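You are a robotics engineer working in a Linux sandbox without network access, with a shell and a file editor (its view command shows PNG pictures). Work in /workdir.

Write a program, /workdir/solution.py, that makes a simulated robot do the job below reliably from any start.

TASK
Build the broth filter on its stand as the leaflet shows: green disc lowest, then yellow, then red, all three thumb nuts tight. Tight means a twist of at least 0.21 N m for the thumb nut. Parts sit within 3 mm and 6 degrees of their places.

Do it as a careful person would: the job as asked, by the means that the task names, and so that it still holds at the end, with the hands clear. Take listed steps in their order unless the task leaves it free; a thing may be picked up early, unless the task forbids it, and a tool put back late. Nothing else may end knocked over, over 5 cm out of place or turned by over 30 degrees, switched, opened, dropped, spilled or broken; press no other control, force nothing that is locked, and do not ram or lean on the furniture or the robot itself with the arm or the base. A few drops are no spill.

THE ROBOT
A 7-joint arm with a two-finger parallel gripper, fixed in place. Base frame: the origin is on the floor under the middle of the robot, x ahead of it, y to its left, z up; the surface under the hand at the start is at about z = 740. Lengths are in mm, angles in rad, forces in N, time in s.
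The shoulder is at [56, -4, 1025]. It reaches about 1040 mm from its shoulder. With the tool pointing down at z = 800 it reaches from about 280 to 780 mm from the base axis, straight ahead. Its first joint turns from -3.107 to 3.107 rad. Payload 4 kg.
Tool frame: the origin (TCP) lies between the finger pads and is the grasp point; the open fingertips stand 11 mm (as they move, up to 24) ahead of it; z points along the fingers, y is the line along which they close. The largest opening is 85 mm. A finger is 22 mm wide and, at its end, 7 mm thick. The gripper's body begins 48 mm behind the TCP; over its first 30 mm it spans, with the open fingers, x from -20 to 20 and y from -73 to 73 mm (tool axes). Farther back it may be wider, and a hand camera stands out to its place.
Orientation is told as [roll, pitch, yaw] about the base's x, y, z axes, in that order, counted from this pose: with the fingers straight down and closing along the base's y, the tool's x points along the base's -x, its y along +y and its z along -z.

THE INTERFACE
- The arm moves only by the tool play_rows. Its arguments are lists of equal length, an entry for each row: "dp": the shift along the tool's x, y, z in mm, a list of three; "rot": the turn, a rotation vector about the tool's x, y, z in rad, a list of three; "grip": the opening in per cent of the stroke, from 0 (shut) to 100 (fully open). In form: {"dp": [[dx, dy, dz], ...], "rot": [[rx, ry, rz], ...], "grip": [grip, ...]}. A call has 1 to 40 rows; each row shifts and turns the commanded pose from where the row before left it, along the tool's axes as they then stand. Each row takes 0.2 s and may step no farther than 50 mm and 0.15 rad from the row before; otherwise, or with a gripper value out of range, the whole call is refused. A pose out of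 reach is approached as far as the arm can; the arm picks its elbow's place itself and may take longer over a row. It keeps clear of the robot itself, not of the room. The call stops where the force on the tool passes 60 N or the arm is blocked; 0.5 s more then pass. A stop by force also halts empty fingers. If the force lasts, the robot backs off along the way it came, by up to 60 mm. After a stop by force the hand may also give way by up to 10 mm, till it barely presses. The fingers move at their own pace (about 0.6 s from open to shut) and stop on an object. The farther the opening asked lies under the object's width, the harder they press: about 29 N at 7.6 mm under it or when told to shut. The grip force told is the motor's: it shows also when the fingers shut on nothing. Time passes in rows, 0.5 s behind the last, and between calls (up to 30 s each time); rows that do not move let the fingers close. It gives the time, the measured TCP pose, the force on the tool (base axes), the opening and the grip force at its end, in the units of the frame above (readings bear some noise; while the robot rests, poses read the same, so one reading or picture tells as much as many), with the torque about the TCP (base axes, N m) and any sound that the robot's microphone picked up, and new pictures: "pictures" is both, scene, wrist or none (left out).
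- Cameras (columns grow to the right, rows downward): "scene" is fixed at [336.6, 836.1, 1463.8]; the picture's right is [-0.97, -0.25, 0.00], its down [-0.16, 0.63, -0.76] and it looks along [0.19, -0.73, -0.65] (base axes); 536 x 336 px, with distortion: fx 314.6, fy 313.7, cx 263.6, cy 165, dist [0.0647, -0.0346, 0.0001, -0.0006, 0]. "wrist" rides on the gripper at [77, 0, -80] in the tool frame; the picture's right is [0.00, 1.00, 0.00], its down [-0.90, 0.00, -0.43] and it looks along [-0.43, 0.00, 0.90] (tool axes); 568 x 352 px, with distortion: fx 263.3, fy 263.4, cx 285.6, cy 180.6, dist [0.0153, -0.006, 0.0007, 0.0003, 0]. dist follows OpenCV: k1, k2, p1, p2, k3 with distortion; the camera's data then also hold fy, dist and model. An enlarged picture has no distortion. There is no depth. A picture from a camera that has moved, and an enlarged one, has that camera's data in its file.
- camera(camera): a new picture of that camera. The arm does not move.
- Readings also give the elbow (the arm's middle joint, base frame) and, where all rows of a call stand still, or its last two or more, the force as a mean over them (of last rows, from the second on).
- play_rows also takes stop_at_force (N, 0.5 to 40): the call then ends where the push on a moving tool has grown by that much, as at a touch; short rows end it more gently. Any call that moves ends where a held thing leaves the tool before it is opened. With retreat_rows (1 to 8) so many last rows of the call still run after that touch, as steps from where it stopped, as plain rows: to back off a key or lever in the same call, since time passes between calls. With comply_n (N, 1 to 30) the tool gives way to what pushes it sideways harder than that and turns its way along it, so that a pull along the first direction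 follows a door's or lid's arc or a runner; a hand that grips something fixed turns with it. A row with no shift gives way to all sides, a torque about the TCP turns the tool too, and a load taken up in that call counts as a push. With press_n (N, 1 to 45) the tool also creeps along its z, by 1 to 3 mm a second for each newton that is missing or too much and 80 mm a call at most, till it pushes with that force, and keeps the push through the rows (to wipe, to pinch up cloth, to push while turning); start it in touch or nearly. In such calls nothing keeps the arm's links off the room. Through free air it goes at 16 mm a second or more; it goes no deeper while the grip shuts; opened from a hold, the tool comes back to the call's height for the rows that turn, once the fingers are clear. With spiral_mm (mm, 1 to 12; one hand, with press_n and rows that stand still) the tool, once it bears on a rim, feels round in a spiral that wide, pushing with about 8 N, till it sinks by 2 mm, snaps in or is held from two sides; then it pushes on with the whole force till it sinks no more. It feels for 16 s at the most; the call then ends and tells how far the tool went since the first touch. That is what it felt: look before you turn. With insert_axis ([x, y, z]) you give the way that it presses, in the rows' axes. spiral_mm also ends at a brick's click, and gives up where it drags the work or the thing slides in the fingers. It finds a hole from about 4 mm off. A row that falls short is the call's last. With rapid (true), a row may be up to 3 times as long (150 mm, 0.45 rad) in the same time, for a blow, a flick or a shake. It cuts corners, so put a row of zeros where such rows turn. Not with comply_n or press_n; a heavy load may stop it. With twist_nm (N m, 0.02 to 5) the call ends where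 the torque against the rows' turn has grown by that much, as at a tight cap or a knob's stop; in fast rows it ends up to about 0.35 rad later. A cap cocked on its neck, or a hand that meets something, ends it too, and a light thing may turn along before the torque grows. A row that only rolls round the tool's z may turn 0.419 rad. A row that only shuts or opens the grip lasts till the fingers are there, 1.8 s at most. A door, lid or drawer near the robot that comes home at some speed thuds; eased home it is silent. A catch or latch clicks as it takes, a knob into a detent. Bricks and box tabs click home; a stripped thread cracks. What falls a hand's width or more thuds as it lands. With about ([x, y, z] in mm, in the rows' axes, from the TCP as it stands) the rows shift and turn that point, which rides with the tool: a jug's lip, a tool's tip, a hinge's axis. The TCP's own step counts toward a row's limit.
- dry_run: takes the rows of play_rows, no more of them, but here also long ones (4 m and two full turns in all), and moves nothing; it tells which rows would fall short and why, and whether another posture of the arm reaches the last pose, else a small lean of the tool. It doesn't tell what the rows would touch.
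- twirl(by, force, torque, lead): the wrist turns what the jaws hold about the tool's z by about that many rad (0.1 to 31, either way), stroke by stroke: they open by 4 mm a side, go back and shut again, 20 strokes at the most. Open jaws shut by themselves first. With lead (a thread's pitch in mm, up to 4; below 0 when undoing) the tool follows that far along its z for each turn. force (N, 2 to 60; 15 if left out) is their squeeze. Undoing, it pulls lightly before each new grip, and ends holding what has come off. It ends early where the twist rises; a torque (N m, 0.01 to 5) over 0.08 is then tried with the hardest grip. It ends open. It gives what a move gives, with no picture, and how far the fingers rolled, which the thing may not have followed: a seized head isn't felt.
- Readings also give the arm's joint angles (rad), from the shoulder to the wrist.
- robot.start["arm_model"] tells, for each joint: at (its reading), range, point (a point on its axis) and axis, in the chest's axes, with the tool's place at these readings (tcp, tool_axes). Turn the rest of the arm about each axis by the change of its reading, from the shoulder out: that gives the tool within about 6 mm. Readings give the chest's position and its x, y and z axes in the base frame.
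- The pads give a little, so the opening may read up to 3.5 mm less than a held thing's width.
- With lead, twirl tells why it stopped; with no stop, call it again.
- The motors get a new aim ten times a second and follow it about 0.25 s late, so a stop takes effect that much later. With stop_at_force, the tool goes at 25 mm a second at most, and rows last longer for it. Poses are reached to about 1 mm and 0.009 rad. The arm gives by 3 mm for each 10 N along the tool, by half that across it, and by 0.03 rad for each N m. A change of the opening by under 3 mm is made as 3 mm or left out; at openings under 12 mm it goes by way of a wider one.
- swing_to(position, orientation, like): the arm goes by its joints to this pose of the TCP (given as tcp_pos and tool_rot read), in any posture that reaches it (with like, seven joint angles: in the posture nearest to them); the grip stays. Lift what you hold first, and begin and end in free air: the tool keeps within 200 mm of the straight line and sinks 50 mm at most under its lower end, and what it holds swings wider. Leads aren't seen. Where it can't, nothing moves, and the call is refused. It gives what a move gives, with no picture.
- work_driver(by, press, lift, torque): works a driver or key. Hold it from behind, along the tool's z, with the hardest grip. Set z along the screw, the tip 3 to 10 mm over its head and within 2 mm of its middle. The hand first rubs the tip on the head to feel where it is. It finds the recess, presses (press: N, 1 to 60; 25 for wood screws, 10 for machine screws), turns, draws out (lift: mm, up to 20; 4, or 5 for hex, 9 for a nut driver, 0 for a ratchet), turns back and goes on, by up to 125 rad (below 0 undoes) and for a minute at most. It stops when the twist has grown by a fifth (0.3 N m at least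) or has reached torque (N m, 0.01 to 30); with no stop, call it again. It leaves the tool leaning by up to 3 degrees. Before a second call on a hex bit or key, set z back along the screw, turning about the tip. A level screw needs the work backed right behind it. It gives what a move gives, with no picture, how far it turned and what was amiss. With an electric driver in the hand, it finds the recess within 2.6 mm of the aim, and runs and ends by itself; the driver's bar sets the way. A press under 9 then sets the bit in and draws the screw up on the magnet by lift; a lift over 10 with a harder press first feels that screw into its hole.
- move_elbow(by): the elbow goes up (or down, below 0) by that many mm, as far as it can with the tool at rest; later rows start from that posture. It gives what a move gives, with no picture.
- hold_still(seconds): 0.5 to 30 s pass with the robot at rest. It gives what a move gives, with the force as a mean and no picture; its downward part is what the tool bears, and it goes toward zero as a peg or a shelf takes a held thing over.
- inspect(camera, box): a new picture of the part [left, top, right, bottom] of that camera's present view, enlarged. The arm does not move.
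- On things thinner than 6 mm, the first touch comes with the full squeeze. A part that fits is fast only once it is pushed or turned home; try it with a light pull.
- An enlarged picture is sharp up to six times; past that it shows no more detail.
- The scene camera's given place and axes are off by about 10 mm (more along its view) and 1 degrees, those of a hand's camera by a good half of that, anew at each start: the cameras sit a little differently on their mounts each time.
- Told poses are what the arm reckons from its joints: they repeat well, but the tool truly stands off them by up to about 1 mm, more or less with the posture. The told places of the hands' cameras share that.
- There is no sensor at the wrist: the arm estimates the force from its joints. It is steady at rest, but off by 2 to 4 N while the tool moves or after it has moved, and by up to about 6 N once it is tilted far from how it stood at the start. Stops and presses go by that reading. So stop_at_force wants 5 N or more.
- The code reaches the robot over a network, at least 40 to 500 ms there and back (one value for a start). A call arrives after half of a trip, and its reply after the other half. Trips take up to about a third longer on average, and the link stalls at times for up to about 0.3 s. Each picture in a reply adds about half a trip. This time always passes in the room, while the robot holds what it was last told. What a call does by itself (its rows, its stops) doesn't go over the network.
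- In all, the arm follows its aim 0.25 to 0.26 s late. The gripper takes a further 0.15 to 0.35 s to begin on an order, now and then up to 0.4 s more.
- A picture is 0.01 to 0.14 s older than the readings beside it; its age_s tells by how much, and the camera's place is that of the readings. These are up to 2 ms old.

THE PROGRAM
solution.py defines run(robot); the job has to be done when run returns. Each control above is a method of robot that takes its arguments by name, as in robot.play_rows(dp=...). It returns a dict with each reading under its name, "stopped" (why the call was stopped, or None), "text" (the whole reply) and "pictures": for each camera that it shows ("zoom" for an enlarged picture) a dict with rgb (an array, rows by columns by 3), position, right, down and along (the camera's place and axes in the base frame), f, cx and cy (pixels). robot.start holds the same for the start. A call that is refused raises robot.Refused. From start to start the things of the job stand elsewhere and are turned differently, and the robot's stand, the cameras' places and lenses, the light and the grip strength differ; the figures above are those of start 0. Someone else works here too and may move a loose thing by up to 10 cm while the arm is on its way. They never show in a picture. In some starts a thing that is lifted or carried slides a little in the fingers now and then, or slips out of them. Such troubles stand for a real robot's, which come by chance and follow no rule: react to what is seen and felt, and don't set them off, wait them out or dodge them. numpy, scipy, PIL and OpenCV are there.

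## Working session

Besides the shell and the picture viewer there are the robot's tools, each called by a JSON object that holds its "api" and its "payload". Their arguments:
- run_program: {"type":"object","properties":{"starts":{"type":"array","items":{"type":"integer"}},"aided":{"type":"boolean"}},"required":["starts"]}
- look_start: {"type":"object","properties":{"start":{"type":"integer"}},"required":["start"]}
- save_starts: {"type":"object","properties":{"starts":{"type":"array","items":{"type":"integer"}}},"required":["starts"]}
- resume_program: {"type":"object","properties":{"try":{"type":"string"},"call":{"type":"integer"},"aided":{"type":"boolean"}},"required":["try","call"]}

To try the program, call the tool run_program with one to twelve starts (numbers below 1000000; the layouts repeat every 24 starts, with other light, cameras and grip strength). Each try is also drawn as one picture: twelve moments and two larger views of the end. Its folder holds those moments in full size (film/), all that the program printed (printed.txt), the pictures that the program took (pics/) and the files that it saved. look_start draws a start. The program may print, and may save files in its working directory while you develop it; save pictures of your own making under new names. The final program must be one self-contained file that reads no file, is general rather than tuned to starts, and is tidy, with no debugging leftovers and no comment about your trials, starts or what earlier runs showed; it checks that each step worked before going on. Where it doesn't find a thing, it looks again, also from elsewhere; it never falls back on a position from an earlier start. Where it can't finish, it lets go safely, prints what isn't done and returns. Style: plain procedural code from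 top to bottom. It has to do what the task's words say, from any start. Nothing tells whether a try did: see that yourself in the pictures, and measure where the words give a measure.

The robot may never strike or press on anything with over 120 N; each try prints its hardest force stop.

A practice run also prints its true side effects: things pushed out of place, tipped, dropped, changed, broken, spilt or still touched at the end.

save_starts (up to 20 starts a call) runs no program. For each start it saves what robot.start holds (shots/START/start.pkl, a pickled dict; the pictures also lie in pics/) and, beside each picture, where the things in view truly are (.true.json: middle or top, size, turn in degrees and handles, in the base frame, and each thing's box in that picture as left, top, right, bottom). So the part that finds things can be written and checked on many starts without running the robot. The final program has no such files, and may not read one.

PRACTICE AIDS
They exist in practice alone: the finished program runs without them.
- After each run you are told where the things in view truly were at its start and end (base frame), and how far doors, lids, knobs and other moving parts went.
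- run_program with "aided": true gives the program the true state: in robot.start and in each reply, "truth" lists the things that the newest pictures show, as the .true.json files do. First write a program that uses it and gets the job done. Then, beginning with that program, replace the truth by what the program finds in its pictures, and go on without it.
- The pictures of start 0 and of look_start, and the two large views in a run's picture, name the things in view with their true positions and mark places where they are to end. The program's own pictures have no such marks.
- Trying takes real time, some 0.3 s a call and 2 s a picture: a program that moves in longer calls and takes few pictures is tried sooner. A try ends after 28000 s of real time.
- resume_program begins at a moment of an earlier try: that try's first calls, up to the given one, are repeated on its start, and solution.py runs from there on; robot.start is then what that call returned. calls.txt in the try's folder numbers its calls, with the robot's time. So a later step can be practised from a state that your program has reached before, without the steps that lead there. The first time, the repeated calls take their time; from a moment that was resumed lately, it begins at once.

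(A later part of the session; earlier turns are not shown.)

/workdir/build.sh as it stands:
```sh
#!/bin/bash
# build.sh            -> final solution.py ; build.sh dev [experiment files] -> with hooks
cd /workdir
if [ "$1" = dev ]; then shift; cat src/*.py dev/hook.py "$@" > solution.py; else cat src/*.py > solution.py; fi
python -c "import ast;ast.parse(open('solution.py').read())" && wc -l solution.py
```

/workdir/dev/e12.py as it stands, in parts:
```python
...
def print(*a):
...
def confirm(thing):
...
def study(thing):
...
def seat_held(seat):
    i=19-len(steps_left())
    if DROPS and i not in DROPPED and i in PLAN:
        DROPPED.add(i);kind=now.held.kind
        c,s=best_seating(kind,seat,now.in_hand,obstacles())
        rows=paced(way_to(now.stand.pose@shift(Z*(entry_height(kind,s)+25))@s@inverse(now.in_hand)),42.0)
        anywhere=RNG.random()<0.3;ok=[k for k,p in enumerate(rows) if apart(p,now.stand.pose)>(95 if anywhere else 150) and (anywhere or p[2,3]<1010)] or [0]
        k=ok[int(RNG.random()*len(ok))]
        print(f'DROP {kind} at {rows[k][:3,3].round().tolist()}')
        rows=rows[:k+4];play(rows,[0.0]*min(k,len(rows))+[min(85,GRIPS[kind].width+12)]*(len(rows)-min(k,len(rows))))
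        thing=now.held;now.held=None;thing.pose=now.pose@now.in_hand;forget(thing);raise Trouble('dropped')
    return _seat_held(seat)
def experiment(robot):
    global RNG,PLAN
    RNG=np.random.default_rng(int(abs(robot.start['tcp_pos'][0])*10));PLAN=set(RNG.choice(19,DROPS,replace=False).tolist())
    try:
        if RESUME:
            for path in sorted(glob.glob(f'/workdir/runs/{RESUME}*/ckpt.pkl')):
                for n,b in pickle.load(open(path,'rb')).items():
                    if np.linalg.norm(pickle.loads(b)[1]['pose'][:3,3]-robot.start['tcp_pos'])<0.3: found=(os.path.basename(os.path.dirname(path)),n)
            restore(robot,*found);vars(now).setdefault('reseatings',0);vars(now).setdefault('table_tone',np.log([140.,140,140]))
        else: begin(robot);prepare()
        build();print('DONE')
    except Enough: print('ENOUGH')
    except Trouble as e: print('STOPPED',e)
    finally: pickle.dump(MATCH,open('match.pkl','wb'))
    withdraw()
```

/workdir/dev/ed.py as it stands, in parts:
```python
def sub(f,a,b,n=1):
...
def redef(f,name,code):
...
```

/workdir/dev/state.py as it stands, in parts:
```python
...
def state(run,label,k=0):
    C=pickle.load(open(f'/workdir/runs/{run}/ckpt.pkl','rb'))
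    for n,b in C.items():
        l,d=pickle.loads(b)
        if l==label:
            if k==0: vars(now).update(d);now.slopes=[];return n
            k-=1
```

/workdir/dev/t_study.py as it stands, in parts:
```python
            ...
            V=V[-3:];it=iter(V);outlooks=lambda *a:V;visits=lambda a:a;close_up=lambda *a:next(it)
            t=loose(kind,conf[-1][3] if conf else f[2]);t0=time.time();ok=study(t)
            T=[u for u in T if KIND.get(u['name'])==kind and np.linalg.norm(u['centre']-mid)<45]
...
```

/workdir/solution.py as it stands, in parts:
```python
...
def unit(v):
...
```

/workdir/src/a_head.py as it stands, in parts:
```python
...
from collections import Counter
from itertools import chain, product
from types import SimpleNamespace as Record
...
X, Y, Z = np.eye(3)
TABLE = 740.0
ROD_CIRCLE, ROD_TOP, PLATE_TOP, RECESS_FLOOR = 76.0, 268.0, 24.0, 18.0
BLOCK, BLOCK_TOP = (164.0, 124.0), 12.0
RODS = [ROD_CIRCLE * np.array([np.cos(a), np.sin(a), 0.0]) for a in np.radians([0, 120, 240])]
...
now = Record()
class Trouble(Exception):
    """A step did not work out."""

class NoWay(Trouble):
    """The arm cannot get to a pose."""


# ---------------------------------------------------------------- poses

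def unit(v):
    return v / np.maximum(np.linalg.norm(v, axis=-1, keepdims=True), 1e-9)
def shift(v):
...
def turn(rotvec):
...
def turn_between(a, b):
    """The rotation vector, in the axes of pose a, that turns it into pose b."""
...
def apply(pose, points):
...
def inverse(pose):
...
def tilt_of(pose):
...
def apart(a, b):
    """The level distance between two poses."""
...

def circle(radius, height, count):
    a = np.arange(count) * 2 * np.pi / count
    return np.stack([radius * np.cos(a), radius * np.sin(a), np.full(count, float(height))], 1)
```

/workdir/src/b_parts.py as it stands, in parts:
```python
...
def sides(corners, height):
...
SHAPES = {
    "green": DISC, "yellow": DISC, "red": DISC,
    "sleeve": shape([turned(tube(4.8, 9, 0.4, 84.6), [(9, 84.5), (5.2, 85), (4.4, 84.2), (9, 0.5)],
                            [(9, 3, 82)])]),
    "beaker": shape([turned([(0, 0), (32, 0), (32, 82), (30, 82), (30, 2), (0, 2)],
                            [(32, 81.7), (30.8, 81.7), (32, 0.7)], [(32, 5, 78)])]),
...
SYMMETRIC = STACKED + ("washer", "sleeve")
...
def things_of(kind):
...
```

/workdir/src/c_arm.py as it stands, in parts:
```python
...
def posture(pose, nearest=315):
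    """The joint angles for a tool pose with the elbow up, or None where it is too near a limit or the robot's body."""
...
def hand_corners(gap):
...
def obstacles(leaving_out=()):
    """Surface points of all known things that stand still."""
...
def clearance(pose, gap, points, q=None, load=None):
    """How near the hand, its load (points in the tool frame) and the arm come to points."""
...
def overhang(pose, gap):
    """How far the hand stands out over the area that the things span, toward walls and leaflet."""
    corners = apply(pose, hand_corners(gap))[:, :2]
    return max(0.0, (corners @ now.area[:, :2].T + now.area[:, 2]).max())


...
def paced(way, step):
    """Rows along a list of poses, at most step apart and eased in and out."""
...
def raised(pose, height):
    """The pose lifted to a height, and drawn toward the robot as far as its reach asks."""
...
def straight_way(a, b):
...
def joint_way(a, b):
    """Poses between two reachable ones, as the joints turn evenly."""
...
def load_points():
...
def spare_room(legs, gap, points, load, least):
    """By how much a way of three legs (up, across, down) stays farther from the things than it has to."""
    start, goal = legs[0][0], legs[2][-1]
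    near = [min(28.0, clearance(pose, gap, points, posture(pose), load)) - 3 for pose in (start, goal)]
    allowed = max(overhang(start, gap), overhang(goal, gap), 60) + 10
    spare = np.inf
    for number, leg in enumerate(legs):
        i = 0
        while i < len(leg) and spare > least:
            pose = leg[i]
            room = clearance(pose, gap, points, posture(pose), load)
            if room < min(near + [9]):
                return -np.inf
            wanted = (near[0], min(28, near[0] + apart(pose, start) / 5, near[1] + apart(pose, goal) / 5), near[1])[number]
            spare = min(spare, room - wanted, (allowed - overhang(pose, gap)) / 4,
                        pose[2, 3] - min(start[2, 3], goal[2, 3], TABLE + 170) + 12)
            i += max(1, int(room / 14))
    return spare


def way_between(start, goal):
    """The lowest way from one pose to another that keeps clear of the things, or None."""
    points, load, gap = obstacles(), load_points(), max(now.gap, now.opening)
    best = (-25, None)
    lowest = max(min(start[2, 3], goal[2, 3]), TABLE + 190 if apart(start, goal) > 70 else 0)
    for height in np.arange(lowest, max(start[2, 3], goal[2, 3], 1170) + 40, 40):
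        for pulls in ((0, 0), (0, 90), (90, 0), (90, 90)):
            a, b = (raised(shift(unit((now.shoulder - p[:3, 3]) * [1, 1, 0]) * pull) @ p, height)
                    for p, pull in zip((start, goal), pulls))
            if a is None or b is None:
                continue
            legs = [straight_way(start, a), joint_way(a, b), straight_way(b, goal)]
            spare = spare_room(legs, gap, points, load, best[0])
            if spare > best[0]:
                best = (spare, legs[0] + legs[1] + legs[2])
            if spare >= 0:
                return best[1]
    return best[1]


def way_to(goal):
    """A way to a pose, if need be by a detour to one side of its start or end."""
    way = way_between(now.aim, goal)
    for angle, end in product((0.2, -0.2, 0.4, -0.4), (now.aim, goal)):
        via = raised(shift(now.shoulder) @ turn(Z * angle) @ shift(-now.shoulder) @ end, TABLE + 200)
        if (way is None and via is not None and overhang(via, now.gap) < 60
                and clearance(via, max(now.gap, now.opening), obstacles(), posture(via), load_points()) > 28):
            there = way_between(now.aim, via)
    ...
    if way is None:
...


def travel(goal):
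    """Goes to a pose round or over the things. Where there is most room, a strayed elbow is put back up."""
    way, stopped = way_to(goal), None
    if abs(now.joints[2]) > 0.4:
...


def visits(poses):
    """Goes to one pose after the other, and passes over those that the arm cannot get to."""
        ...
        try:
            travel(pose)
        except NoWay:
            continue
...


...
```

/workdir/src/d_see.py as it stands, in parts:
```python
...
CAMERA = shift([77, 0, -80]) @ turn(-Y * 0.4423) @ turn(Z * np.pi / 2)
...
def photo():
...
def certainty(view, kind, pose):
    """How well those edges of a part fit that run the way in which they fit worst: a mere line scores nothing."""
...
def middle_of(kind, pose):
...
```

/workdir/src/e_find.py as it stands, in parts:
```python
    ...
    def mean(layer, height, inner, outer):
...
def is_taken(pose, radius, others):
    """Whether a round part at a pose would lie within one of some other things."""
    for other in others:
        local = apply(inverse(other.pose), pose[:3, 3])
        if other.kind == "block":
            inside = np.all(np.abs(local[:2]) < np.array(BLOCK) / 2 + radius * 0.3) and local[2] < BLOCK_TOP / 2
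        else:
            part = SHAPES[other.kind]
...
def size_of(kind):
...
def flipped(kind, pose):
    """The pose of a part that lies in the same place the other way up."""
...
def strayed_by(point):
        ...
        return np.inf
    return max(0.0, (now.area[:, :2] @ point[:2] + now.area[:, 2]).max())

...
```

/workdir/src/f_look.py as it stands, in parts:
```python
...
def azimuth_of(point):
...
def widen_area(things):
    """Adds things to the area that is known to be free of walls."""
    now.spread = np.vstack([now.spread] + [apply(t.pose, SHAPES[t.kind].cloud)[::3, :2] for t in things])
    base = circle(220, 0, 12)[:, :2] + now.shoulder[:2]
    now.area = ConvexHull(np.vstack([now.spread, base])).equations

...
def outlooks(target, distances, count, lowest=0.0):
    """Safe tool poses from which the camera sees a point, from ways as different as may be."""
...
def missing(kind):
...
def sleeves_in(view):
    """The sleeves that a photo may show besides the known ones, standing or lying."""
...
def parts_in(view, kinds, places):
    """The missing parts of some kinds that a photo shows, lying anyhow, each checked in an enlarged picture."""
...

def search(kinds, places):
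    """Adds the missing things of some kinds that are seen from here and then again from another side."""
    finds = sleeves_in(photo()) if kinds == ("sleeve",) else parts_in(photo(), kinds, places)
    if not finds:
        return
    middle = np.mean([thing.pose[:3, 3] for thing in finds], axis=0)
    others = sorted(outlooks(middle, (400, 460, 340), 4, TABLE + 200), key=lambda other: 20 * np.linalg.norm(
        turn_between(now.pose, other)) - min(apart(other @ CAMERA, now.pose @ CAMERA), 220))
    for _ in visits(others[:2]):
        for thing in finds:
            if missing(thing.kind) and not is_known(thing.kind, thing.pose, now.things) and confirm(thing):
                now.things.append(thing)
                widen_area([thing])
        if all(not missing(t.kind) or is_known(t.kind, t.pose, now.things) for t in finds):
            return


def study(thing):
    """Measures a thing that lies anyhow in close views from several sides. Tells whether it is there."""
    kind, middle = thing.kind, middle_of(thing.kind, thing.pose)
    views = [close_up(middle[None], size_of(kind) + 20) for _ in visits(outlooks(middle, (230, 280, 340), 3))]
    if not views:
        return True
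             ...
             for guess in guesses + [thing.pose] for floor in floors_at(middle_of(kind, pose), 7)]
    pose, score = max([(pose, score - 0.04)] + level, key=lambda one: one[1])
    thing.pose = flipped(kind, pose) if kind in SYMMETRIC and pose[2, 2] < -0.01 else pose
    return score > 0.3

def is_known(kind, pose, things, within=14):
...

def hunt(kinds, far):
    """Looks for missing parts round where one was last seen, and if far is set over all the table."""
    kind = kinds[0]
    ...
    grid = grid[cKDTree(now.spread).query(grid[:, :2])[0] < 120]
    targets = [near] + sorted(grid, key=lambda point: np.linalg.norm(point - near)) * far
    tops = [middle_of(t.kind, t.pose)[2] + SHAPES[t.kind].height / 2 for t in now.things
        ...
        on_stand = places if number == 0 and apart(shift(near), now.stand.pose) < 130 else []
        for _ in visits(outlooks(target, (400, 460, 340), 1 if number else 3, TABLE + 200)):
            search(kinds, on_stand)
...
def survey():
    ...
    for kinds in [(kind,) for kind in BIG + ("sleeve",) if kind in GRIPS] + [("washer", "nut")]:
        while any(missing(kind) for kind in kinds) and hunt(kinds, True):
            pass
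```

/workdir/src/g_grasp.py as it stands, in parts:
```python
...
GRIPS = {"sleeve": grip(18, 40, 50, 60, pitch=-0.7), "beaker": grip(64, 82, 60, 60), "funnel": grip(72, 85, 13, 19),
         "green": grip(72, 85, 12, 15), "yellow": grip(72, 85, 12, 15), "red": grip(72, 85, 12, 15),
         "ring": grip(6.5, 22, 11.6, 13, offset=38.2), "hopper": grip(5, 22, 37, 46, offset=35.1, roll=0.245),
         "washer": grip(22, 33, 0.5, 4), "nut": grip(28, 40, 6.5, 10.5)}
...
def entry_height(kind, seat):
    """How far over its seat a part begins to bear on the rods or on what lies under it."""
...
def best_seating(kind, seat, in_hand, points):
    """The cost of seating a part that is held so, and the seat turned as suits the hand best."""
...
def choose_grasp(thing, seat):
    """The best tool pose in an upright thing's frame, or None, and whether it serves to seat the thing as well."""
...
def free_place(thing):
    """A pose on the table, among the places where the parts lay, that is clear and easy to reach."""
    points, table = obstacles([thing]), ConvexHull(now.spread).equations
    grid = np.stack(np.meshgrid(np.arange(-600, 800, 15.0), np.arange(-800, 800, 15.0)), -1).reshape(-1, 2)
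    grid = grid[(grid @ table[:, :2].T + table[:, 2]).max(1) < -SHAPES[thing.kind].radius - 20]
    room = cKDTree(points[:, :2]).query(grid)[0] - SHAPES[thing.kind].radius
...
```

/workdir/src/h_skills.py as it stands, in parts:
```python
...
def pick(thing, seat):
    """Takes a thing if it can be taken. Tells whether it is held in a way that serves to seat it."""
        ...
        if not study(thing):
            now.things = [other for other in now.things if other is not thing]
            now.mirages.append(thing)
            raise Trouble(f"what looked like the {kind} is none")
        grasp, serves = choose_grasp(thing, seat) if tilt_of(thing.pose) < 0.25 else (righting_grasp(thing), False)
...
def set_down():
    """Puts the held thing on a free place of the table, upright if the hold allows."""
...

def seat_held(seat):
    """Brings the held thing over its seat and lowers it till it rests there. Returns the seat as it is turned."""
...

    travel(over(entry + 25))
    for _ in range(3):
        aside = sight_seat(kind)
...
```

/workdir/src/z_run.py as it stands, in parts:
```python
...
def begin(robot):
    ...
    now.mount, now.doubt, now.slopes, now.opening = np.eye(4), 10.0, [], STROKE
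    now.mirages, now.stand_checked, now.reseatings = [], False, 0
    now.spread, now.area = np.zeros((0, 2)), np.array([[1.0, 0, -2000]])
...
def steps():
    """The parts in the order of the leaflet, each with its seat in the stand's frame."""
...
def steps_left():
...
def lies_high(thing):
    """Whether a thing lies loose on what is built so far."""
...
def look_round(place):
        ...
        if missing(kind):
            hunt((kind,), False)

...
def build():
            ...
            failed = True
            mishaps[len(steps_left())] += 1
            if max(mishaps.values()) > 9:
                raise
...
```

```bash
cd /workdir && sed -i "s|t=loose(kind,conf\[-1\]\[3\] if conf else f\[2\]);t0=time.time();ok=study(t)|t=loose(kind,conf[-1][3] if conf else f[2]);t0=time.time();ok=study(t);ok=(ok,'e%.2f c%.2f'%(np.mean([edge_score(v,kind,t.pose) for v in V]),np.mean([certainty(v,kind,t.pose) for v in V])),'out%.0f'%strayed_by(mid))|" dev/t_study.py && timeout 570 python dev/t_study.py '043*' | cut -c1-170
```

```text
043_start34 400 sleeve (np.False_, 'e0.26 c0.17', 'out85') was [102.3 679.6 754. ] 72 now [103.  662.9 749. ] 90 true [] 3.8s
043_start34 572 sleeve (np.False_, 'e0.27 c0.16', 'out20') was [100.  682.5 742.2] 73 now [ 97.7 678.6 741.6] 73 true [] 3.6s
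043_start34 706 sleeve (np.False_, 'e0.28 c0.11', 'out158') was [793.3 388.  748.6] 91 now [796.1 389.9 749. ] 90 true [] 3.8s
043_start34 902 sleeve (np.False_, 'e0.24 c0.13', 'out0') was [411.8 428.3 756.2] 88 now [411.7 427.1 773. ] 90 true [] 4.3s
043_start34 1275 sleeve (np.False_, 'e0.28 c0.16', 'out42') was [871.9 295.3 749.5] 91 now [873.4 297.9 749. ] 90 true [] 3.6s
043_start34 1445 sleeve (np.True_, 'e0.32 c0.24', 'out0') was [849.4 278.8 772.3] 95 now [873.6 295.6 749. ] 90 true [] 3.8s
043_start34 1640 sleeve (np.False_, 'e0.24 c0.18', 'out0') was [103. 680. 755.] 73 now [116.  669.7 749. ] 90 true [] 3.7s
043_start34 1819 sleeve (np.False_, 'e0.20 c0.12', 'out0') was [ 98.8 650.4 736.8] 79 now [100.6 649.7 749. ] 90 true [] 4.1s
043_start34 2014 sleeve (np.False_, 'e0.24 c0.14', 'out0') was [412.5 428.2 752.6] 87 now [411.8 426.9 773. ] 90 true [] 5.0s
043_start38 234 beaker (np.True_, 'e0.54 c0.44', 'out0') was [ 34.8 509.5 772.1] 90 now [ 34.7 509.5 772. ] 90 true [([35.0, 509.0, 772.0], 90)] 4.5s
043_start39 235 ring (np.True_, 'e0.64 c0.55', 'out0') was [328.2 311.1 764.6] 24 now [328.  311.1 764.3] 23 true [([326.0, 311.0, 764.0], 157)] 5.2s
043_start39 399 ring (np.True_, 'e0.55 c0.45', 'out0') was [250.  564.8 749.3] 1 now [250.2 564.9 749. ] 0 true [([248.0, 565.0, 749.0], 0)] 4.8s
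043_start39 450 ring (np.True_, 'e0.37 c0.31', 'out0') was [246.4 568.3 747.1] 9 now [246.8 568.3 749. ] 0 true [([240.0, 564.0, 749.0], 0)] 5.2s
043_start39 500 ring (np.False_, 'e0.06 c0.02', 'out0') was [307.  556.5 757. ] 18 now [328.2 531.6 781.5] 90 true [] 4.8s
043_start39 528 ring (np.True_, 'e0.65 c0.57', 'out0') was [548.9 421.5 761.2] 20 now [548.9 421.5 761.2] 20 true [([547.0, 422.0, 762.0], 20)] 5.1s
043_start39 1162 nut (np.True_, 'e0.58 c0.06', 'out74') was [813.7 252.2 749.4] 90 now [816.  248.7 753.7] 90 true [] 5.6s
043_start39 1477 nut (np.True_, 'e0.38 c0.09', 'out0') was [765.4 525.3 773.1] 102 now [790.5 529.2 739.9] 72 true [] 5.6s
043_start39 1499 nut (np.True_, 'e0.33 c0.13', 'out0') was [759.2 550.9 755.2] 98 now [757.8 549.4 753.7] 90 true [] 5.5s
043_start39 1591 nut (np.True_, 'e0.49 c0.25', 'out2') was [811.3 377.9 758.1] 80 now [811.3 377.9 758.2] 80 true [] 5.5s
043_start39 1696 nut (np.True_, 'e0.46 c0.33', 'out26') was [850.  381.1 757.4] 79 now [849.9 381.  758. ] 80 true [] 5.6s
043_start39 1714 nut (np.True_, 'e0.46 c0.30', 'out0') was [854.1 382.3 759.4] 80 now [854.1 382.3 759.4] 80 true [] 5.5s
043_start41 232 sleeve (np.True_, 'e0.47 c0.34', 'out0') was [ 511.7 -561.1  762.7] 85 now [ 511.3 -561.9  761. ] 90 true [([511.0, -562.0, 760.0], 90)] 4.2s
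043_start41 260 sleeve (np.True_, 'e0.54 c0.41', 'out0') was [590.   80.4 747.7] 90 now [590.1  80.5 749. ] 90 true [([590.0, 81.0, 748.0], 90)] 3.8s
043_start41 535 washer (np.True_, 'e0.62 c0.59', 'out0') was [ 408.4 -457.7  750. ] 59 now [ 408.4 -457.6  749.7] 59 true [([408.0, -457.0, 751.0], 60)] 4.4s
043_start42 148 sleeve (np.True_, 'e0.44 c0.35', 'out0') was [536.4 367.3 748.2] 88 now [535.6 368.  749. ] 90 true [([538.0, 366.0, 748.0], 90)] 3.7s
043_start42 198 sleeve (np.True_, 'e0.49 c0.30', 'out0') was [370.3 352.  742.9] 70 now [381.5 337.8 749. ] 90 true [([379.0, 336.0, 748.0], 90)] 3.6s
043_start44 293 ring (np.True_, 'e0.67 c0.61', 'out0') was [181.2 584.9 781.2] 90 now [181.4 584.9 781.5] 90 true [([183.0, 585.0, 782.0], 90)] 5.5s
043_start45 440 nut (np.True_, 'e0.64 c0.61', 'out0') was [ 544.3 -156.   760.4] 1 now [ 544.2 -155.8  760. ] 0 true [] 5.5s
043_start47 492 nut (np.True_, 'e0.60 c0.58', 'out0') was [ 681.5 -169.2  748. ] 180 now [ 681.5 -169.1  748. ] 180 true [] 5.4s
043_start47 522 nut (np.True_, 'e0.59 c0.58', 'out0') was [578.8  75.9 744.6] 2 now [579.2  76.  748. ] 180 true [] 5.4s
043_start47 574 nut (np.True_, 'e0.56 c0.50', 'out0') was [589.6  73.2 754.1] 90 now [589.7  73.3 753.7] 90 true [] 5.5s
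```

```bash
cd /workdir && cat dev/ed.py && python - <<'E'
exec(open('/workdir/dev/ed.py').read())
import inspect
E
```

```text
def sub(f,a,b,n=1):
    f='/workdir/src/'+f if '/' not in f else f
    s=open(f).read();assert a in s,(f,a);open(f,'w').write(s.replace(a,b) if n==0 else s.replace(a,b,n))
def redef(f,name,code):
    "replace top-level function name with code"
    import re
    f='/workdir/src/'+f if '/' not in f else f
    s=open(f).read();i=s.index('def '+name+'(')
    m=re.search(r'\n\n\n(?=\S)',s[i:]);j=i+m.start() if m else len(s.rstrip('\n'))
    code=code.strip('\n')
    open(f,'w').write(s[:i]+code+s[j:] if code else s[:i].rstrip('\n')+s[j:])
```

```bash
cd /workdir && cp -r src src_043 && python - <<'E'
exec(open('/workdir/dev/ed.py').read())
# 1 pegs do not block finds
sub('e_find.py','''    for other in others:
        local = apply(inverse(other.pose), pose[:3, 3])
        if other.kind == "block":''','''    for other in others:
        local = apply(inverse(other.pose), pose[:3, 3])
        if other.kind == "peg":
            inside = False
        elif other.kind == "block":''')
# 2 stricter study, in search
sub('f_look.py','''    pose, score = max([(pose, score - 0.04)] + level, key=lambda one: one[1])
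    thing.pose = flipped(kind, pose) if kind in SYMMETRIC and pose[2, 2] < -0.01 else pose
    return score > 0.3''','''    pose, _ = max([(pose, score - 0.04)] + level, key=lambda one: one[1])
    thing.pose = flipped(kind, pose) if kind in SYMMETRIC and pose[2, 2] < -0.01 else pose
    return np.mean([certainty(view, kind, pose) for view in views]) > (0.38 if size_of(kind) < 30 else 0.255)''')
redef('f_look.py','search','''
def search(kinds, places):
    """Adds the missing things of some kinds that are seen from here and then again from other sides."""
    finds, seen = sleeves_in(photo()) if kinds == ("sleeve",) else parts_in(photo(), kinds, places), []
    if not finds:
        return
    middle = np.mean([thing.pose[:3, 3] for thing in finds], axis=0)
    others = sorted(outlooks(middle, (400, 460, 340), 4, TABLE + 200), key=lambda other: 20 * np.linalg.norm(
        turn_between(now.pose, other)) - min(apart(other @ CAMERA, now.pose @ CAMERA), 220))
    for _ in visits(others[:2]):
        shown = [confirm(thing) for thing in finds]
        seen, finds = seen + list(compress(finds, shown)), list(compress(finds, np.logical_not(shown)))
        if all(sum(other.kind == t.kind for other in seen) >= missing(t.kind) for t in finds):
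            break
    for thing in seen:
        if missing(thing.kind) and not is_known(thing.kind, thing.pose, now.things):
            now.things.append(thing)
            if tilt_of(thing.pose) < 0.01 or study(thing):
                widen_area([thing])
            else:
                dismiss(thing)
''')
sub('a_head.py','from itertools import chain, product','from itertools import chain, compress, product')
sub('a_head.py','''class NoWay(Trouble):
    """The arm cannot get to a pose."""
''','''class NoWay(Trouble):
    """The arm cannot get to a pose."""


class NotFound(Trouble):
    """A part is seen nowhere on the table."""
''')
open('src/b_parts.py','a').write('''

def dismiss(thing):
    """Drops a find that has turned out to be something else, so that it is not taken for a part again."""
    now.things = [other for other in now.things if other is not thing]
    now.mirages.append(thing)
''')
sub('h_skills.py','''            now.things = [other for other in now.things if other is not thing]
            now.mirages.append(thing)
''','''            dismiss(thing)
''')
sub('f_look.py','''def hunt(kinds, far):
    """Looks for missing parts round where one was last seen, and if far is set over all the table."""''','''def hunt(kinds, sides):
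    """Looks for missing parts round where one was last seen, and then from so many sides at all other places."""''')
sub('f_look.py','np.linalg.norm(point - near)) * far','np.linalg.norm(point - near)) * (sides > 0)')
sub('f_look.py','1 if number else 3, TABLE + 200)','sides if number else 3, TABLE + 200)')
sub('f_look.py','and hunt(kinds, True):','and hunt(kinds, 1):')
sub('z_run.py','hunt((kind,), False)','hunt((kind,), 0)')
sub('z_run.py','now.mirages, now.stand_checked, now.reseatings = [], False, 0','now.mirages, now.stand_checked, now.reseatings, now.sides = [], False, 0, 1')
redef('z_run.py','take','''
def topmost(thing):
    """The loose part that lies on a thing, or else the thing itself."""
    middle, top = middle_of(thing.kind, thing.pose), apply(thing.pose, SHAPES[thing.kind].cloud)[:, 2].max()
    for other in now.things:
        if other.kind in GRIPS and other.seat is None and middle_of(other.kind, other.pose)[2] > middle[2] + 4:
            points = apply(other.pose, SHAPES[other.kind].cloud)
            over = np.linalg.norm((points - middle)[:, :2], axis=1) < SHAPES[thing.kind].bodies[0].outline[:, 0].max()
            if over.any() and points[over, 2].max() > top:
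                return other
    return thing


def take(kind, seat):
    """Gets a part of a kind into the fingers, so that it can be seated. What lies on it is put aside."""
    for _ in range(6):
        if not any(thing.seat is None for thing in things_of(kind)) and not hunt((kind,), now.sides):
            now.mirages, now.sides = [], 3
            raise NotFound(f"no {kind} was found")
        thing = topmost(min((t for t in things_of(kind) if t.seat is None),
                            key=lambda t: (not lies_high(t), apart(t.pose, shift(now.shoulder)) + 300 * len(t.tried))))
        if pick(thing, seat if thing.kind == kind else dict(steps())[thing.kind]) and thing.kind == kind:
            return
        if now.held is not None:
            set_down()
    raise Trouble(f"the {kind} could not be taken in a way that serves")
''')
sub('z_run.py','mishaps[len(steps_left())] += 1\n','mishaps[len(steps_left())] += 5 if isinstance(trouble, NotFound) else 1\n')
# low carry
sub('c_arm.py','''def way_between(start, goal):
    """The lowest way from one pose to another that keeps clear of the things, or None."""''','''def way_between(start, goal, cruising=CRUISING):
    """The lowest way from one pose to another that keeps clear of the things, or None."""''')
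sub('c_arm.py','TABLE + 190 if apart(start, goal) > 70 else 0','cruising if apart(start, goal) > 70 else 0')
sub('c_arm.py','''def way_to(goal):
    """A way to a pose, if need be by a detour to one side of its start or end."""
    way = way_between(now.aim, goal)''','''def way_to(goal, cruising):
    """A way to a pose, if need be by a detour to one side of its start or end."""
    way = way_between(now.aim, goal, cruising)''')
sub('c_arm.py','def travel(goal):','def travel(goal, cruising=CRUISING):')
sub('c_arm.py','way, stopped = way_to(goal), None','way, stopped = way_to(goal, cruising), None')
sub('c_arm.py','def visits(poses):','def visits(poses, cruising=CRUISING):')
sub('c_arm.py','''            travel(pose)
        except NoWay''','''            travel(pose, cruising)
        except NoWay''')
sub('a_head.py','TABLE = 740.0\n','TABLE = 740.0\nCRUISING = TABLE + 190\n')
sub('h_skills.py','''def seat_held(seat):''','''def bring_near():
    """Carries the held thing low to a clear place by the stand, far from the table's edges, to lift it there."""
    others = [apply(t.pose, SHAPES[t.kind].cloud) for t in now.things
              if t.kind in GRIPS and t.seat is None and t is not now.held]
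    others = np.vstack(others + [now.stand.pose[:3, 3] + Z * 35])
    hang = -(np.vstack([load_points(), hand_corners(now.gap)]) @ now.pose[2, :3]).min()
    height, table = others[:, 2].max() + 25 + hang, ConvexHull(now.spread).equations
    places = np.vstack([circle(radius, 0, 24) for radius in (190, 230)]) + now.stand.pose[:3, 3]
    cost = (np.maximum(0, 170 + (places[:, :2] @ table[:, :2].T + table[:, 2]).max(1))
            + 0.5 * np.maximum(0, 60 - cKDTree(others[:, :2]).query(places[:, :2])[0])
            + 0.5 * np.linalg.norm((places - now.pose[:3, 3])[:, :2], axis=1))
    points, options = obstacles(), []
    for place in places[np.argsort(cost)[:8]]:
        pose = turn(Z * (azimuth_of(place) - azimuth_of(now.pose[:3, 3]))) @ now.aim
        pose[:3, 3] = [*place[:2], height]
        if posture(pose) is not None and clearance(pose, now.gap, points, posture(pose), load_points()) > 22:
            options.append(pose)
    if options and now.pose[2, 3] < CRUISING - 20 > height and apart(options[0], now.pose) > 40:
        next(visits(options[:1], height), None)


def seat_held(seat):''')
sub('h_skills.py','''    travel(over(entry + 25))
    for _ in range(3):''','''    bring_near()
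    travel(over(entry + 25))
    for _ in range(3):''')
sub('/workdir/dev/e12.py','rows=paced(way_to(now.stand.pose@shift(Z*(entry_height(kind,s)+25))@s@inverse(now.in_hand)),42.0)','bring_near();rows=paced(way_to(now.stand.pose@shift(Z*(entry_height(kind,s)+25))@s@inverse(now.in_hand),CRUISING),42.0)')
sub('/workdir/dev/e12.py',"vars(now).setdefault('reseatings',0);","vars(now).setdefault('reseatings',0);vars(now).setdefault('sides',1);")
E
cat > dev/t_near.py <<'E'
# where bring_near goes, for all steps of logged runs
exec(open('/workdir/dev/state.py').read())
import os
ims=[]
for run in sys.argv[1:]:
    im=np.full((330,500,3),255,'u1');px=lambda p:(int(300-p[1]/3),int(320-p[0]/3))
    for label in range(19):
        if state(run,label) is None: continue
        if label==0:
            for p in obstacles(): cv2.circle(im,px(p),0,(170,170,170),-1)
        kind,seat=steps()[label];L=[t for t in things_of(kind) if t.seat is None]
        if not L: continue
        t=min(L,key=lambda t:apart(t.pose,shift(now.shoulder)))
        g,_=choose_grasp(t,seat)
        if g is None: continue
        now.held=t;now.in_hand=inverse(g);now.pose=now.aim=shift(Z*35)@t.pose@g;now.gap=GRIPS[kind].width;now.opening=0
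        got=[]
        def visits(poses,h):
            w=way_between(now.aim,poses[0],h);got.append((poses[0],w));return iter([])
        bring_near()
        if got:
            p,w=got[0];print(kind,'h%.0f'%(p[2,3]-740),'max%.0f'%(max(q[2,3] for q in w)-740) if w else None,'d%.0f'%apart(p,now.pose),end=' | ')
            if w: cv2.polylines(im,[np.array([px(q[:3,3]) for q in w])],False,(0,0,255))
            cv2.circle(im,px(p[:3,3]),3,(255,0,0),-1)
        else: print(kind,'-',end=' | ');cv2.circle(im,px(now.pose[:3,3]),3,(0,160,0),-1)
    print();ims.append(im)
cv2.imwrite('/tmp/m.png',np.hstack(ims))
E
timeout 550 python dev/t_near.py 043_start38 043_start45 043_start41
```

```text
sleeve - | sleeve - | sleeve - | beaker h162 max164 d82 | funnel h111 max313 d91 | ring h119 max119 d89 | green h110 max111 d165 | ring h119 max119 d196 | 
sleeve - | sleeve - | sleeve - | beaker h163 max165 d126 | funnel h111 max111 d46 | ring h119 max119 d75 | green h113 max113 d144 | ring - | yellow h110 max111 d150 | ring h119 max119 d208 | red h110 max111 d175 | ring h121 max125 d175 | hopper h121 max121 d58 | washer h84 max85 d165 | washer h84 max167 d169 | washer h85 max86 d205 | nut h85 max85 d249 | nut h87 max87 d137 | nut h85 max125 d258 | 
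sleeve - | sleeve - | sleeve - | beaker h161 max164 d214 | funnel h111 max111 d69 | ring h120 max371 d200 | green h110 max110 d135 | ring h119 max119 d127 | yellow h112 max112 d102 | ring h119 max120 d117 | red h113 max193 d141 | ring h119 max120 d157 | hopper h121 max121 d55 | washer h86 max86 d118 | washer h89 max89 d133 | washer h85 max86 d361 | nut h85 max86 d199 | nut h85 max129 d322 | nut h86 max88 d218 | 
```

View /tmp/m.png

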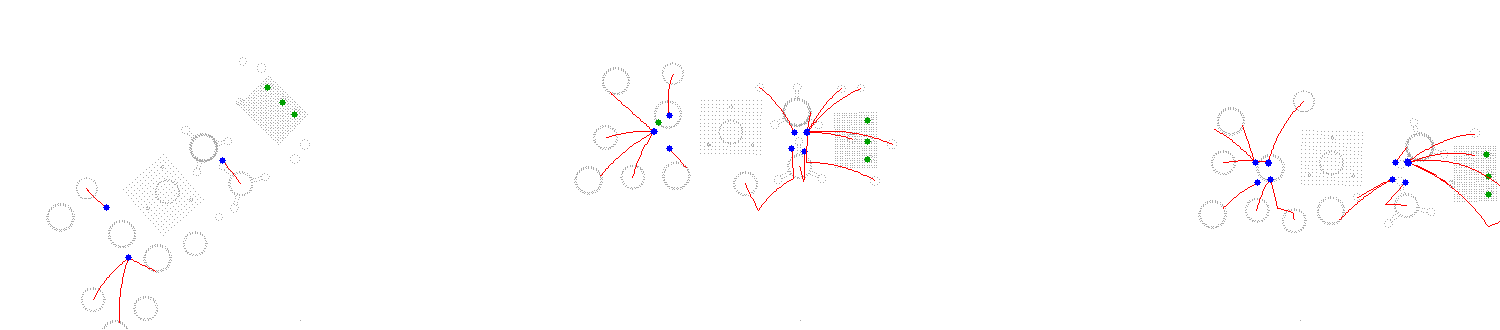

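```bash
cd /workdir && python - <<'E'
exec(open('/workdir/dev/ed.py').read())
sub('a_head.py','''def circle(radius''','''def beyond(hull, points):
    """How far points lie outside a level outline, which is given by the equations of its sides."""
    return (points[..., :2] @ hull[:, :2].T + hull[:, 2]).max(-1)


def circle(radius''')
sub('c_arm.py','''    corners = apply(pose, hand_corners(gap))[:, :2]
    return max(0.0, (corners @ now.area[:, :2].T + now.area[:, 2]).max())''','''    return max(0.0, beyond(now.area, apply(pose, hand_corners(gap))).max())''')
sub('e_find.py','max(0.0, (now.area[:, :2] @ point[:2] + now.area[:, 2]).max())','max(0.0, beyond(now.area, point))')
sub('f_look.py','''    """Adds things to the area that is known to be free of walls."""''','''    """Adds things to the area that is known to be table, and to the one that is free of walls."""''')
sub('f_look.py','''    now.area = ConvexHull(np.vstack([now.spread, base])).equations''','''    now.table, now.area = ConvexHull(now.spread).equations, ConvexHull(np.vstack([now.spread, base])).equations''')
sub('g_grasp.py','points, table = obstacles([thing]), ConvexHull(now.spread).equations','points = obstacles([thing])')
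sub('g_grasp.py','(grid @ table[:, :2].T + table[:, 2]).max(1) <','beyond(now.table, grid) <')
sub('c_arm.py','''    """By how much a way of three legs (up, across, down) stays farther from the things than it has to."""
    start, goal = legs[0][0], legs[2][-1]
''','''    """By how much a way of three legs (up, across, down) stays farther from the things than it has to.

    A load also has to stay over the table.
    """
    start, goal = legs[0][0], legs[2][-1]
''')
sub('c_arm.py','''    spare = np.inf
    for number, leg''','''    spare = np.inf
    if load is not None:
        out = beyond(now.table, np.array(legs[0] + legs[1] + legs[2])[:, :3, 3])
        spare = (max(out[0], out[-1], -30) + 10 - out.max()) / 5
    for number, leg''')
redef('h_skills.py','bring_near','''
def bring_near():
    """Carries the held thing low to a clear place by the stand, far from the table's edges, to lift it there."""
    others = [apply(t.pose, SHAPES[t.kind].cloud) for t in now.things
              if t.kind in GRIPS and t.seat is None and t is not now.held]
    others = np.vstack(others + [now.stand.pose[:3, 3] + Z * 35])
    height = others[:, 2].max() + 25 - (np.vstack([load_points(), hand_corners(now.gap)]) @ now.pose[2, :3]).min()
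    places = np.vstack([circle(radius, 0, 24) for radius in (190, 230)]) + now.stand.pose[:3, 3]
    cost = (np.maximum(0, 170 + beyond(now.table, places))
            + 0.5 * np.maximum(0, 60 - cKDTree(others[:, :2]).query(places[:, :2])[0])
            + 0.5 * np.linalg.norm((places - now.pose[:3, 3])[:, :2], axis=1))
    for place in places[np.argsort(cost)[:8]] if max(height, now.pose[2, 3]) < CRUISING - 15 else ():
        pose = turn(Z * (azimuth_of(place) - azimuth_of(now.pose[:3, 3]))) @ now.aim
        pose[:3, 3] = [*place[:2], height]
        if apart(pose, now.pose) < 40:
            return
        if posture(pose) is not None and clearance(pose, now.gap, obstacles(), posture(pose), load_points()) > 22:
            way = way_between(now.aim, pose, height)
            if way and max(step[2, 3] for step in way) < height + 50:
                return travel(pose, height)
''')
sub('c_arm.py','def visits(poses, cruising=CRUISING):','def visits(poses):')
sub('c_arm.py','''            travel(pose, cruising)
        except NoWay''','''            travel(pose)
        except NoWay''')
sub('/workdir/dev/e12.py',"vars(now).setdefault('sides',1);","vars(now).setdefault('sides',1);now.table=ConvexHull(now.spread).equations;")
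sub('/workdir/dev/state.py',"now.slopes=[];return n","now.slopes=[];now.table=ConvexHull(now.spread).equations;return n")
sub('/workdir/dev/t_near.py','''def visits(poses,h):
            w=way_between(now.aim,poses[0],h);got.append((poses[0],w));return iter([])''','''def travel(p,h):
            w=way_between(now.aim,p,h);got.append((p,w));now.pose=now.aim=p''')
sub('/workdir/dev/t_near.py','''    print();ims''','''        c,s=best_seating(kind,seat,now.in_hand,obstacles())
        if c<np.inf:
            w=way_to(now.stand.pose@shift(Z*(entry_height(kind,s)+25))@s@inverse(now.in_hand),CRUISING)
            cv2.polylines(im,[np.array([px(q[:3,3]) for q in w])],False,(255,120,0))
    print();ims''')
E
timeout 550 python dev/t_near.py 043_start43 043_start45 043_start41
```

```text
sleeve - | sleeve - | sleeve - | beaker h163 max168 d0 | funnel h111 max111 d0 | ring h119 max120 d0 | green h110 max110 d0 | ring h119 max119 d0 | yellow h110 max111 d0 | ring h119 max119 d0 | red h110 max112 d0 | ring h120 max122 d0 | hopper h121 max121 d0 | washer h85 max86 d0 | washer h86 max86 d0 | washer h86 max87 d0 | nut h85 max85 d0 | nut h85 max85 d0 | nut h87 max132 d0 | 
sleeve - | sleeve - | sleeve - | beaker h163 max165 d0 | funnel h111 max111 d0 | ring h119 max119 d0 | green h113 max113 d0 | ring - | yellow h110 max111 d0 | ring h119 max119 d0 | red - | ring h121 max125 d0 | hopper h121 max121 d0 | washer h84 max85 d0 | washer h84 max85 d0 | washer h85 max86 d0 | nut h85 max85 d0 | nut h87 max87 d0 | nut h85 max125 d0 | 
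sleeve - | sleeve - | sleeve - | beaker h161 max164 d0 | funnel h111 max111 d0 | ring - | green h110 max110 d0 | ring h119 max119 d0 | yellow h112 max112 d0 | ring h119 max120 d0 | red - | ring h119 max120 d0 | hopper h121 max121 d0 | washer h86 max86 d0 | washer h89 max89 d0 | washer h85 max128 d0 | nut h85 max86 d0 | nut h85 max129 d0 | nut h86 max88 d0 | 
```

View /tmp/m.png

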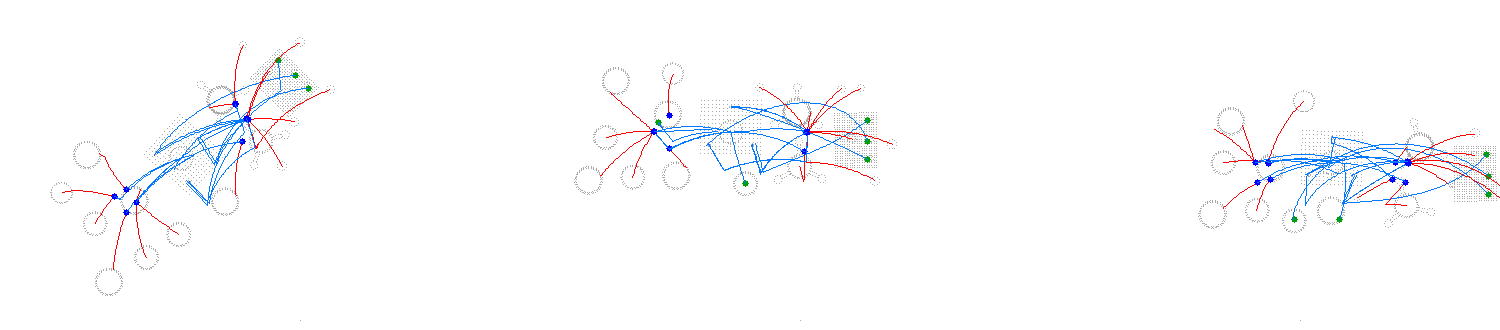

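```bash
cd /workdir && python - <<'E'
exec(open('/workdir/dev/ed.py').read())
redef('c_arm.py','way_between','''
def way_between(start, goal, cruising=CRUISING):
    """The lowest way from one pose to another that keeps clear of the things, if need be nearer the robot, or None."""
    points, load, gap = obstacles(), load_points(), max(now.gap, now.opening)
    best = (-25, None)
    lowest = max(min(start[2, 3], goal[2, 3]), cruising if apart(start, goal) > 70 else 0)
    heights = np.arange(lowest, max(start[2, 3], goal[2, 3], 1170) + 40, 40)
    for pulls, height in product(((0, 0), (0, 90), (90, 0), (90, 90)), heights):
        a, b = (raised(shift(unit((now.shoulder - p[:3, 3]) * [1, 1, 0]) * pull) @ p, height)
                for p, pull in zip((start, goal), pulls))
        if a is None or b is None:
            continue
        legs = [straight_way(start, a), joint_way(a, b), straight_way(b, goal)]
        spare = spare_room(legs, gap, points, load, best[0])
        if spare > best[0]:
            best = (spare, legs[0] + legs[1] + legs[2])
        if spare >= 0:
            break
    return best[1]
''')
E
time timeout 550 python dev/t_near.py 043_start43 043_start45 043_start41 >/dev/null; ./build.sh; python -m pyflakes solution.py 2>&1 | head
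```

```text
2250 solution.py
python3.13: No module named pyflakes
real	1m48.708s
user	1m47.844s
sys	0m0.462s
```

View /tmp/m.png

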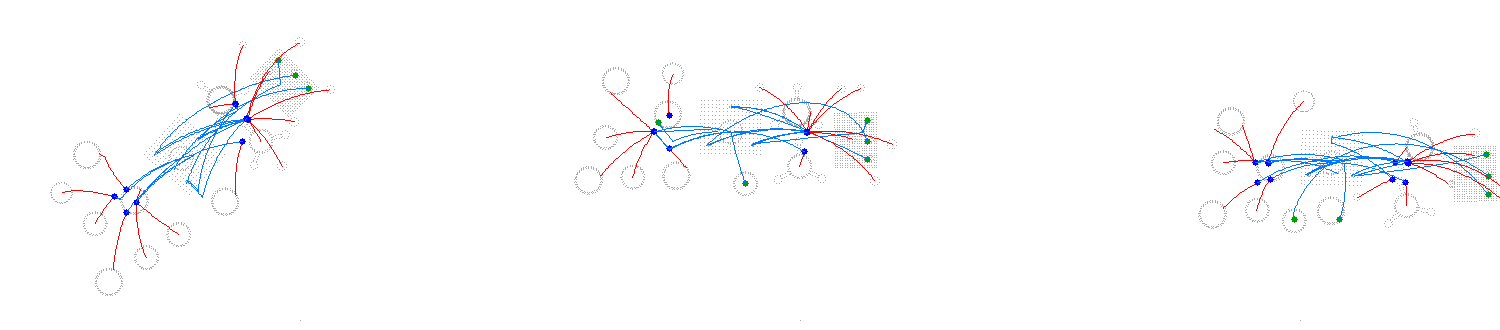

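{"api": "run_program", "payload": {"starts": [48,49,50]}}

```text
start 48: the program ran to its end; ended at 1289 s after 570 calls; force stops 0; side effects: none; picture: runs/044_start48/film.png
truly, at the start (base frame, mm): filter stand middle [581.0, 57.0, 874.0], turned -178.0 degrees; steel beaker middle [401.0, 19.0, 781.0], turned 17.0 degrees; funnel plate middle [416.0, -136.0, 753.0], turned -86.0 degrees; seal ring middle [370.0, 211.0, 749.0], turned 172.0 degrees; fine filter disc middle [498.0, 454.0, 753.0], turned -90.0 degrees; seal ring middle [510.0, 344.0, 749.0], turned -98.0 degrees; medium filter disc middle [486.0, 243.0, 753.0], turned -90.0 degrees; seal ring middle [394.0, 429.0, 749.0], turned -101.0 degrees; coarse filter disc middle [644.0, 214.0, 753.0], turned -175.0 degrees; seal ring middle [666.0, 464.0, 749.0], turned -105.0 degrees; filter hopper middle [611.0, -128.0, 769.0], turned -87.0 degrees; long sleeve middle [401.0, -345.0, 794.0], turned -96.0 degrees; thick washer middle [517.0, -463.0, 744.0], turned 78.0 degrees; long sleeve middle [455.0, -351.0, 794.0], turned -96.0 degrees; thick washer middle [392.0, -419.0, 744.0], turned -171.0 degrees; long sleeve middle [510.0, -357.0, 794.0], turned -96.0 degrees
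truly, at the end (base frame, mm): filter stand middle [581.0, 56.0, 874.0], turned -179.0 degrees; steel beaker middle [581.0, 71.0, 799.0], turned -12.0 degrees; funnel plate middle [597.0, 80.0, 862.0], turned -59.0 degrees; seal ring middle [581.0, 70.0, 876.0], turned 106.0 degrees; fine filter disc middle [581.0, 70.0, 891.0], turned -76.0 degrees; seal ring middle [581.0, 70.0, 934.0], turned -97.0 degrees; medium filter disc middle [581.0, 70.0, 920.0], turned -148.0 degrees; seal ring middle [581.0, 70.0, 905.0], turned 179.0 degrees; coarse filter disc middle [581.0, 70.0, 948.0], turned 157.0 degrees; seal ring middle [580.0, 70.0, 963.0], turned -27.0 degrees; filter hopper middle [596.0, 81.0, 993.0], turned -59.0 degrees; long sleeve middle [582.0, -5.0, 806.0], turned -95.0 degrees; thick washer middle [514.0, 107.0, 990.0], turned -19.0 degrees; thick washer middle [582.0, -6.0, 990.0], turned 58.0 degrees; thick washer middle [645.0, 110.0, 990.0], turned 66.0 degrees; thumb nut middle [582.0, -5.0, 1002.0], turned 175.0 degrees
washer: the fingers met something beside the washer; trying again.
The filter is built and all three nuts are tight.

start 49: the program ran to its end; ended at 1346 s after 585 calls; force stops 0; side effects: none; picture: runs/044_start49/film.png
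truly, at the start (base frame, mm): filter stand middle [389.0, 371.0, 874.0], turned -42.0 degrees; steel beaker middle [338.0, 533.0, 781.0], turned -44.0 degrees; funnel plate middle [431.0, 84.0, 753.0], turned -147.0 degrees; seal ring middle [236.0, 477.0, 749.0], turned 165.0 degrees; fine filter disc middle [120.0, 572.0, 753.0], turned 69.0 degrees; seal ring middle [253.0, 293.0, 749.0], turned 122.0 degrees; medium filter disc middle [88.0, 426.0, 753.0], turned 124.0 degrees; seal ring middle [-13.0, 511.0, 749.0], turned -47.0 degrees; coarse filter disc middle [394.0, 731.0, 753.0], turned -160.0 degrees; seal ring middle [479.0, 533.0, 749.0], turned 51.0 degrees; filter hopper middle [581.0, 248.0, 769.0], turned -48.0 degrees; long sleeve middle [613.0, -36.0, 794.0], turned -44.0 degrees; thick washer middle [768.0, 78.0, 744.0], turned 153.0 degrees; long sleeve middle [652.0, 4.0, 794.0], turned -44.0 degrees; thick washer middle [543.0, 388.0, 744.0], turned 177.0 degrees; long sleeve middle [690.0, 44.0, 794.0], turned -44.0 degrees
truly, at the end (base frame, mm): filter stand middle [389.0, 373.0, 874.0], turned -42.0 degrees; steel beaker middle [379.0, 363.0, 799.0], turned 4.0 degrees; funnel plate middle [391.0, 376.0, 862.0], turned -43.0 degrees; seal ring middle [379.0, 362.0, 905.0], turned 144.0 degrees; seal ring middle [378.0, 362.0, 876.0], turned 91.0 degrees; medium filter disc middle [378.0, 362.0, 920.0], turned 141.0 degrees; seal ring middle [378.0, 362.0, 934.0], turned -49.0 degrees; coarse filter disc middle [379.0, 362.0, 949.0], turned 137.0 degrees; seal ring middle [379.0, 361.0, 963.0], turned 52.0 degrees; filter hopper middle [391.0, 375.0, 994.0], turned -42.0 degrees; thick washer middle [402.0, 289.0, 990.0], turned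 86.0 degrees; long sleeve middle [304.0, 378.0, 806.0], turned -116.0 degrees; thick washer middle [304.0, 378.0, 990.0], turned 111.0 degrees; long sleeve middle [402.0, 289.0, 806.0], turned 140.0 degrees; thick washer middle [430.0, 418.0, 990.0], turned -146.0 degrees; thumb nut middle [430.0, 418.0, 1002.0], turned 86.0 degrees
The filter is built and all three nuts are tight.

start 50: the program ran to its end; ended at 1546 s after 672 calls; force stops 0; side effects: none; picture: runs/044_start50/film.png
truly, at the start (base frame, mm): filter stand middle [409.0, 392.0, 874.0], turned -45.0 degrees; steel beaker middle [363.0, 614.0, 781.0], turned 92.0 degrees; funnel plate middle [468.0, 193.0, 753.0], turned -45.0 degrees; seal ring middle [317.0, 262.0, 749.0], turned 86.0 degrees; fine filter disc middle [102.0, 673.0, 753.0], turned -45.0 degrees; seal ring middle [308.0, 748.0, 749.0], turned 166.0 degrees; medium filter disc middle [130.0, 538.0, 753.0], turned -92.0 degrees; seal ring middle [11.0, 594.0, 749.0], turned -30.0 degrees; coarse filter disc middle [203.0, 414.0, 753.0], turned -163.0 degrees; seal ring middle [305.0, 507.0, 749.0], turned 140.0 degrees; filter hopper middle [600.0, 321.0, 769.0], turned -44.0 degrees; long sleeve middle [631.0, 61.0, 794.0], turned -44.0 degrees; thick washer middle [849.0, 155.0, 744.0], turned 96.0 degrees; long sleeve middle [669.0, 100.0, 794.0], turned -44.0 degrees; thick washer middle [710.0, 18.0, 744.0], turned 132.0 degrees; long sleeve middle [708.0, 140.0, 794.0], turned -44.0 degrees
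truly, at the end (base frame, mm): filter stand middle [405.0, 393.0, 874.0], turned -47.0 degrees; steel beaker middle [394.0, 384.0, 799.0], turned 130.0 degrees; funnel plate middle [375.0, 389.0, 862.0], turned 72.0 degrees; seal ring middle [393.0, 384.0, 876.0], turned 131.0 degrees; seal ring middle [394.0, 383.0, 963.0], turned -125.0 degrees; medium filter disc middle [394.0, 383.0, 920.0], turned -84.0 degrees; seal ring middle [394.0, 383.0, 934.0], turned -54.0 degrees; coarse filter disc middle [394.0, 383.0, 948.0], turned 174.0 degrees; seal ring middle [394.0, 384.0, 905.0], turned 106.0 degrees; filter hopper middle [408.0, 396.0, 993.0], turned -48.0 degrees; thick washer middle [410.0, 308.0, 990.0], turned 17.0 degrees; long sleeve middle [321.0, 406.0, 806.0], turned -120.0 degrees; thick washer middle [450.0, 434.0, 990.0], turned 78.0 degrees; long sleeve middle [411.0, 308.0, 806.0], turned 135.0 degrees; thick washer middle [322.0, 405.0, 990.0], turned -50.0 degrees; thumb nut middle [450.0, 434.0, 1002.0], turned -26.0 degrees
sleeve: the sleeve did not go down to its seat; trying again.
sleeve: the sleeve cannot be seated as it is held; trying again.
yellow: the yellow is not where it was; trying again.
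nut: the nut is not in the fingers; trying again.
The filter is built and all three nuts are tight.
```

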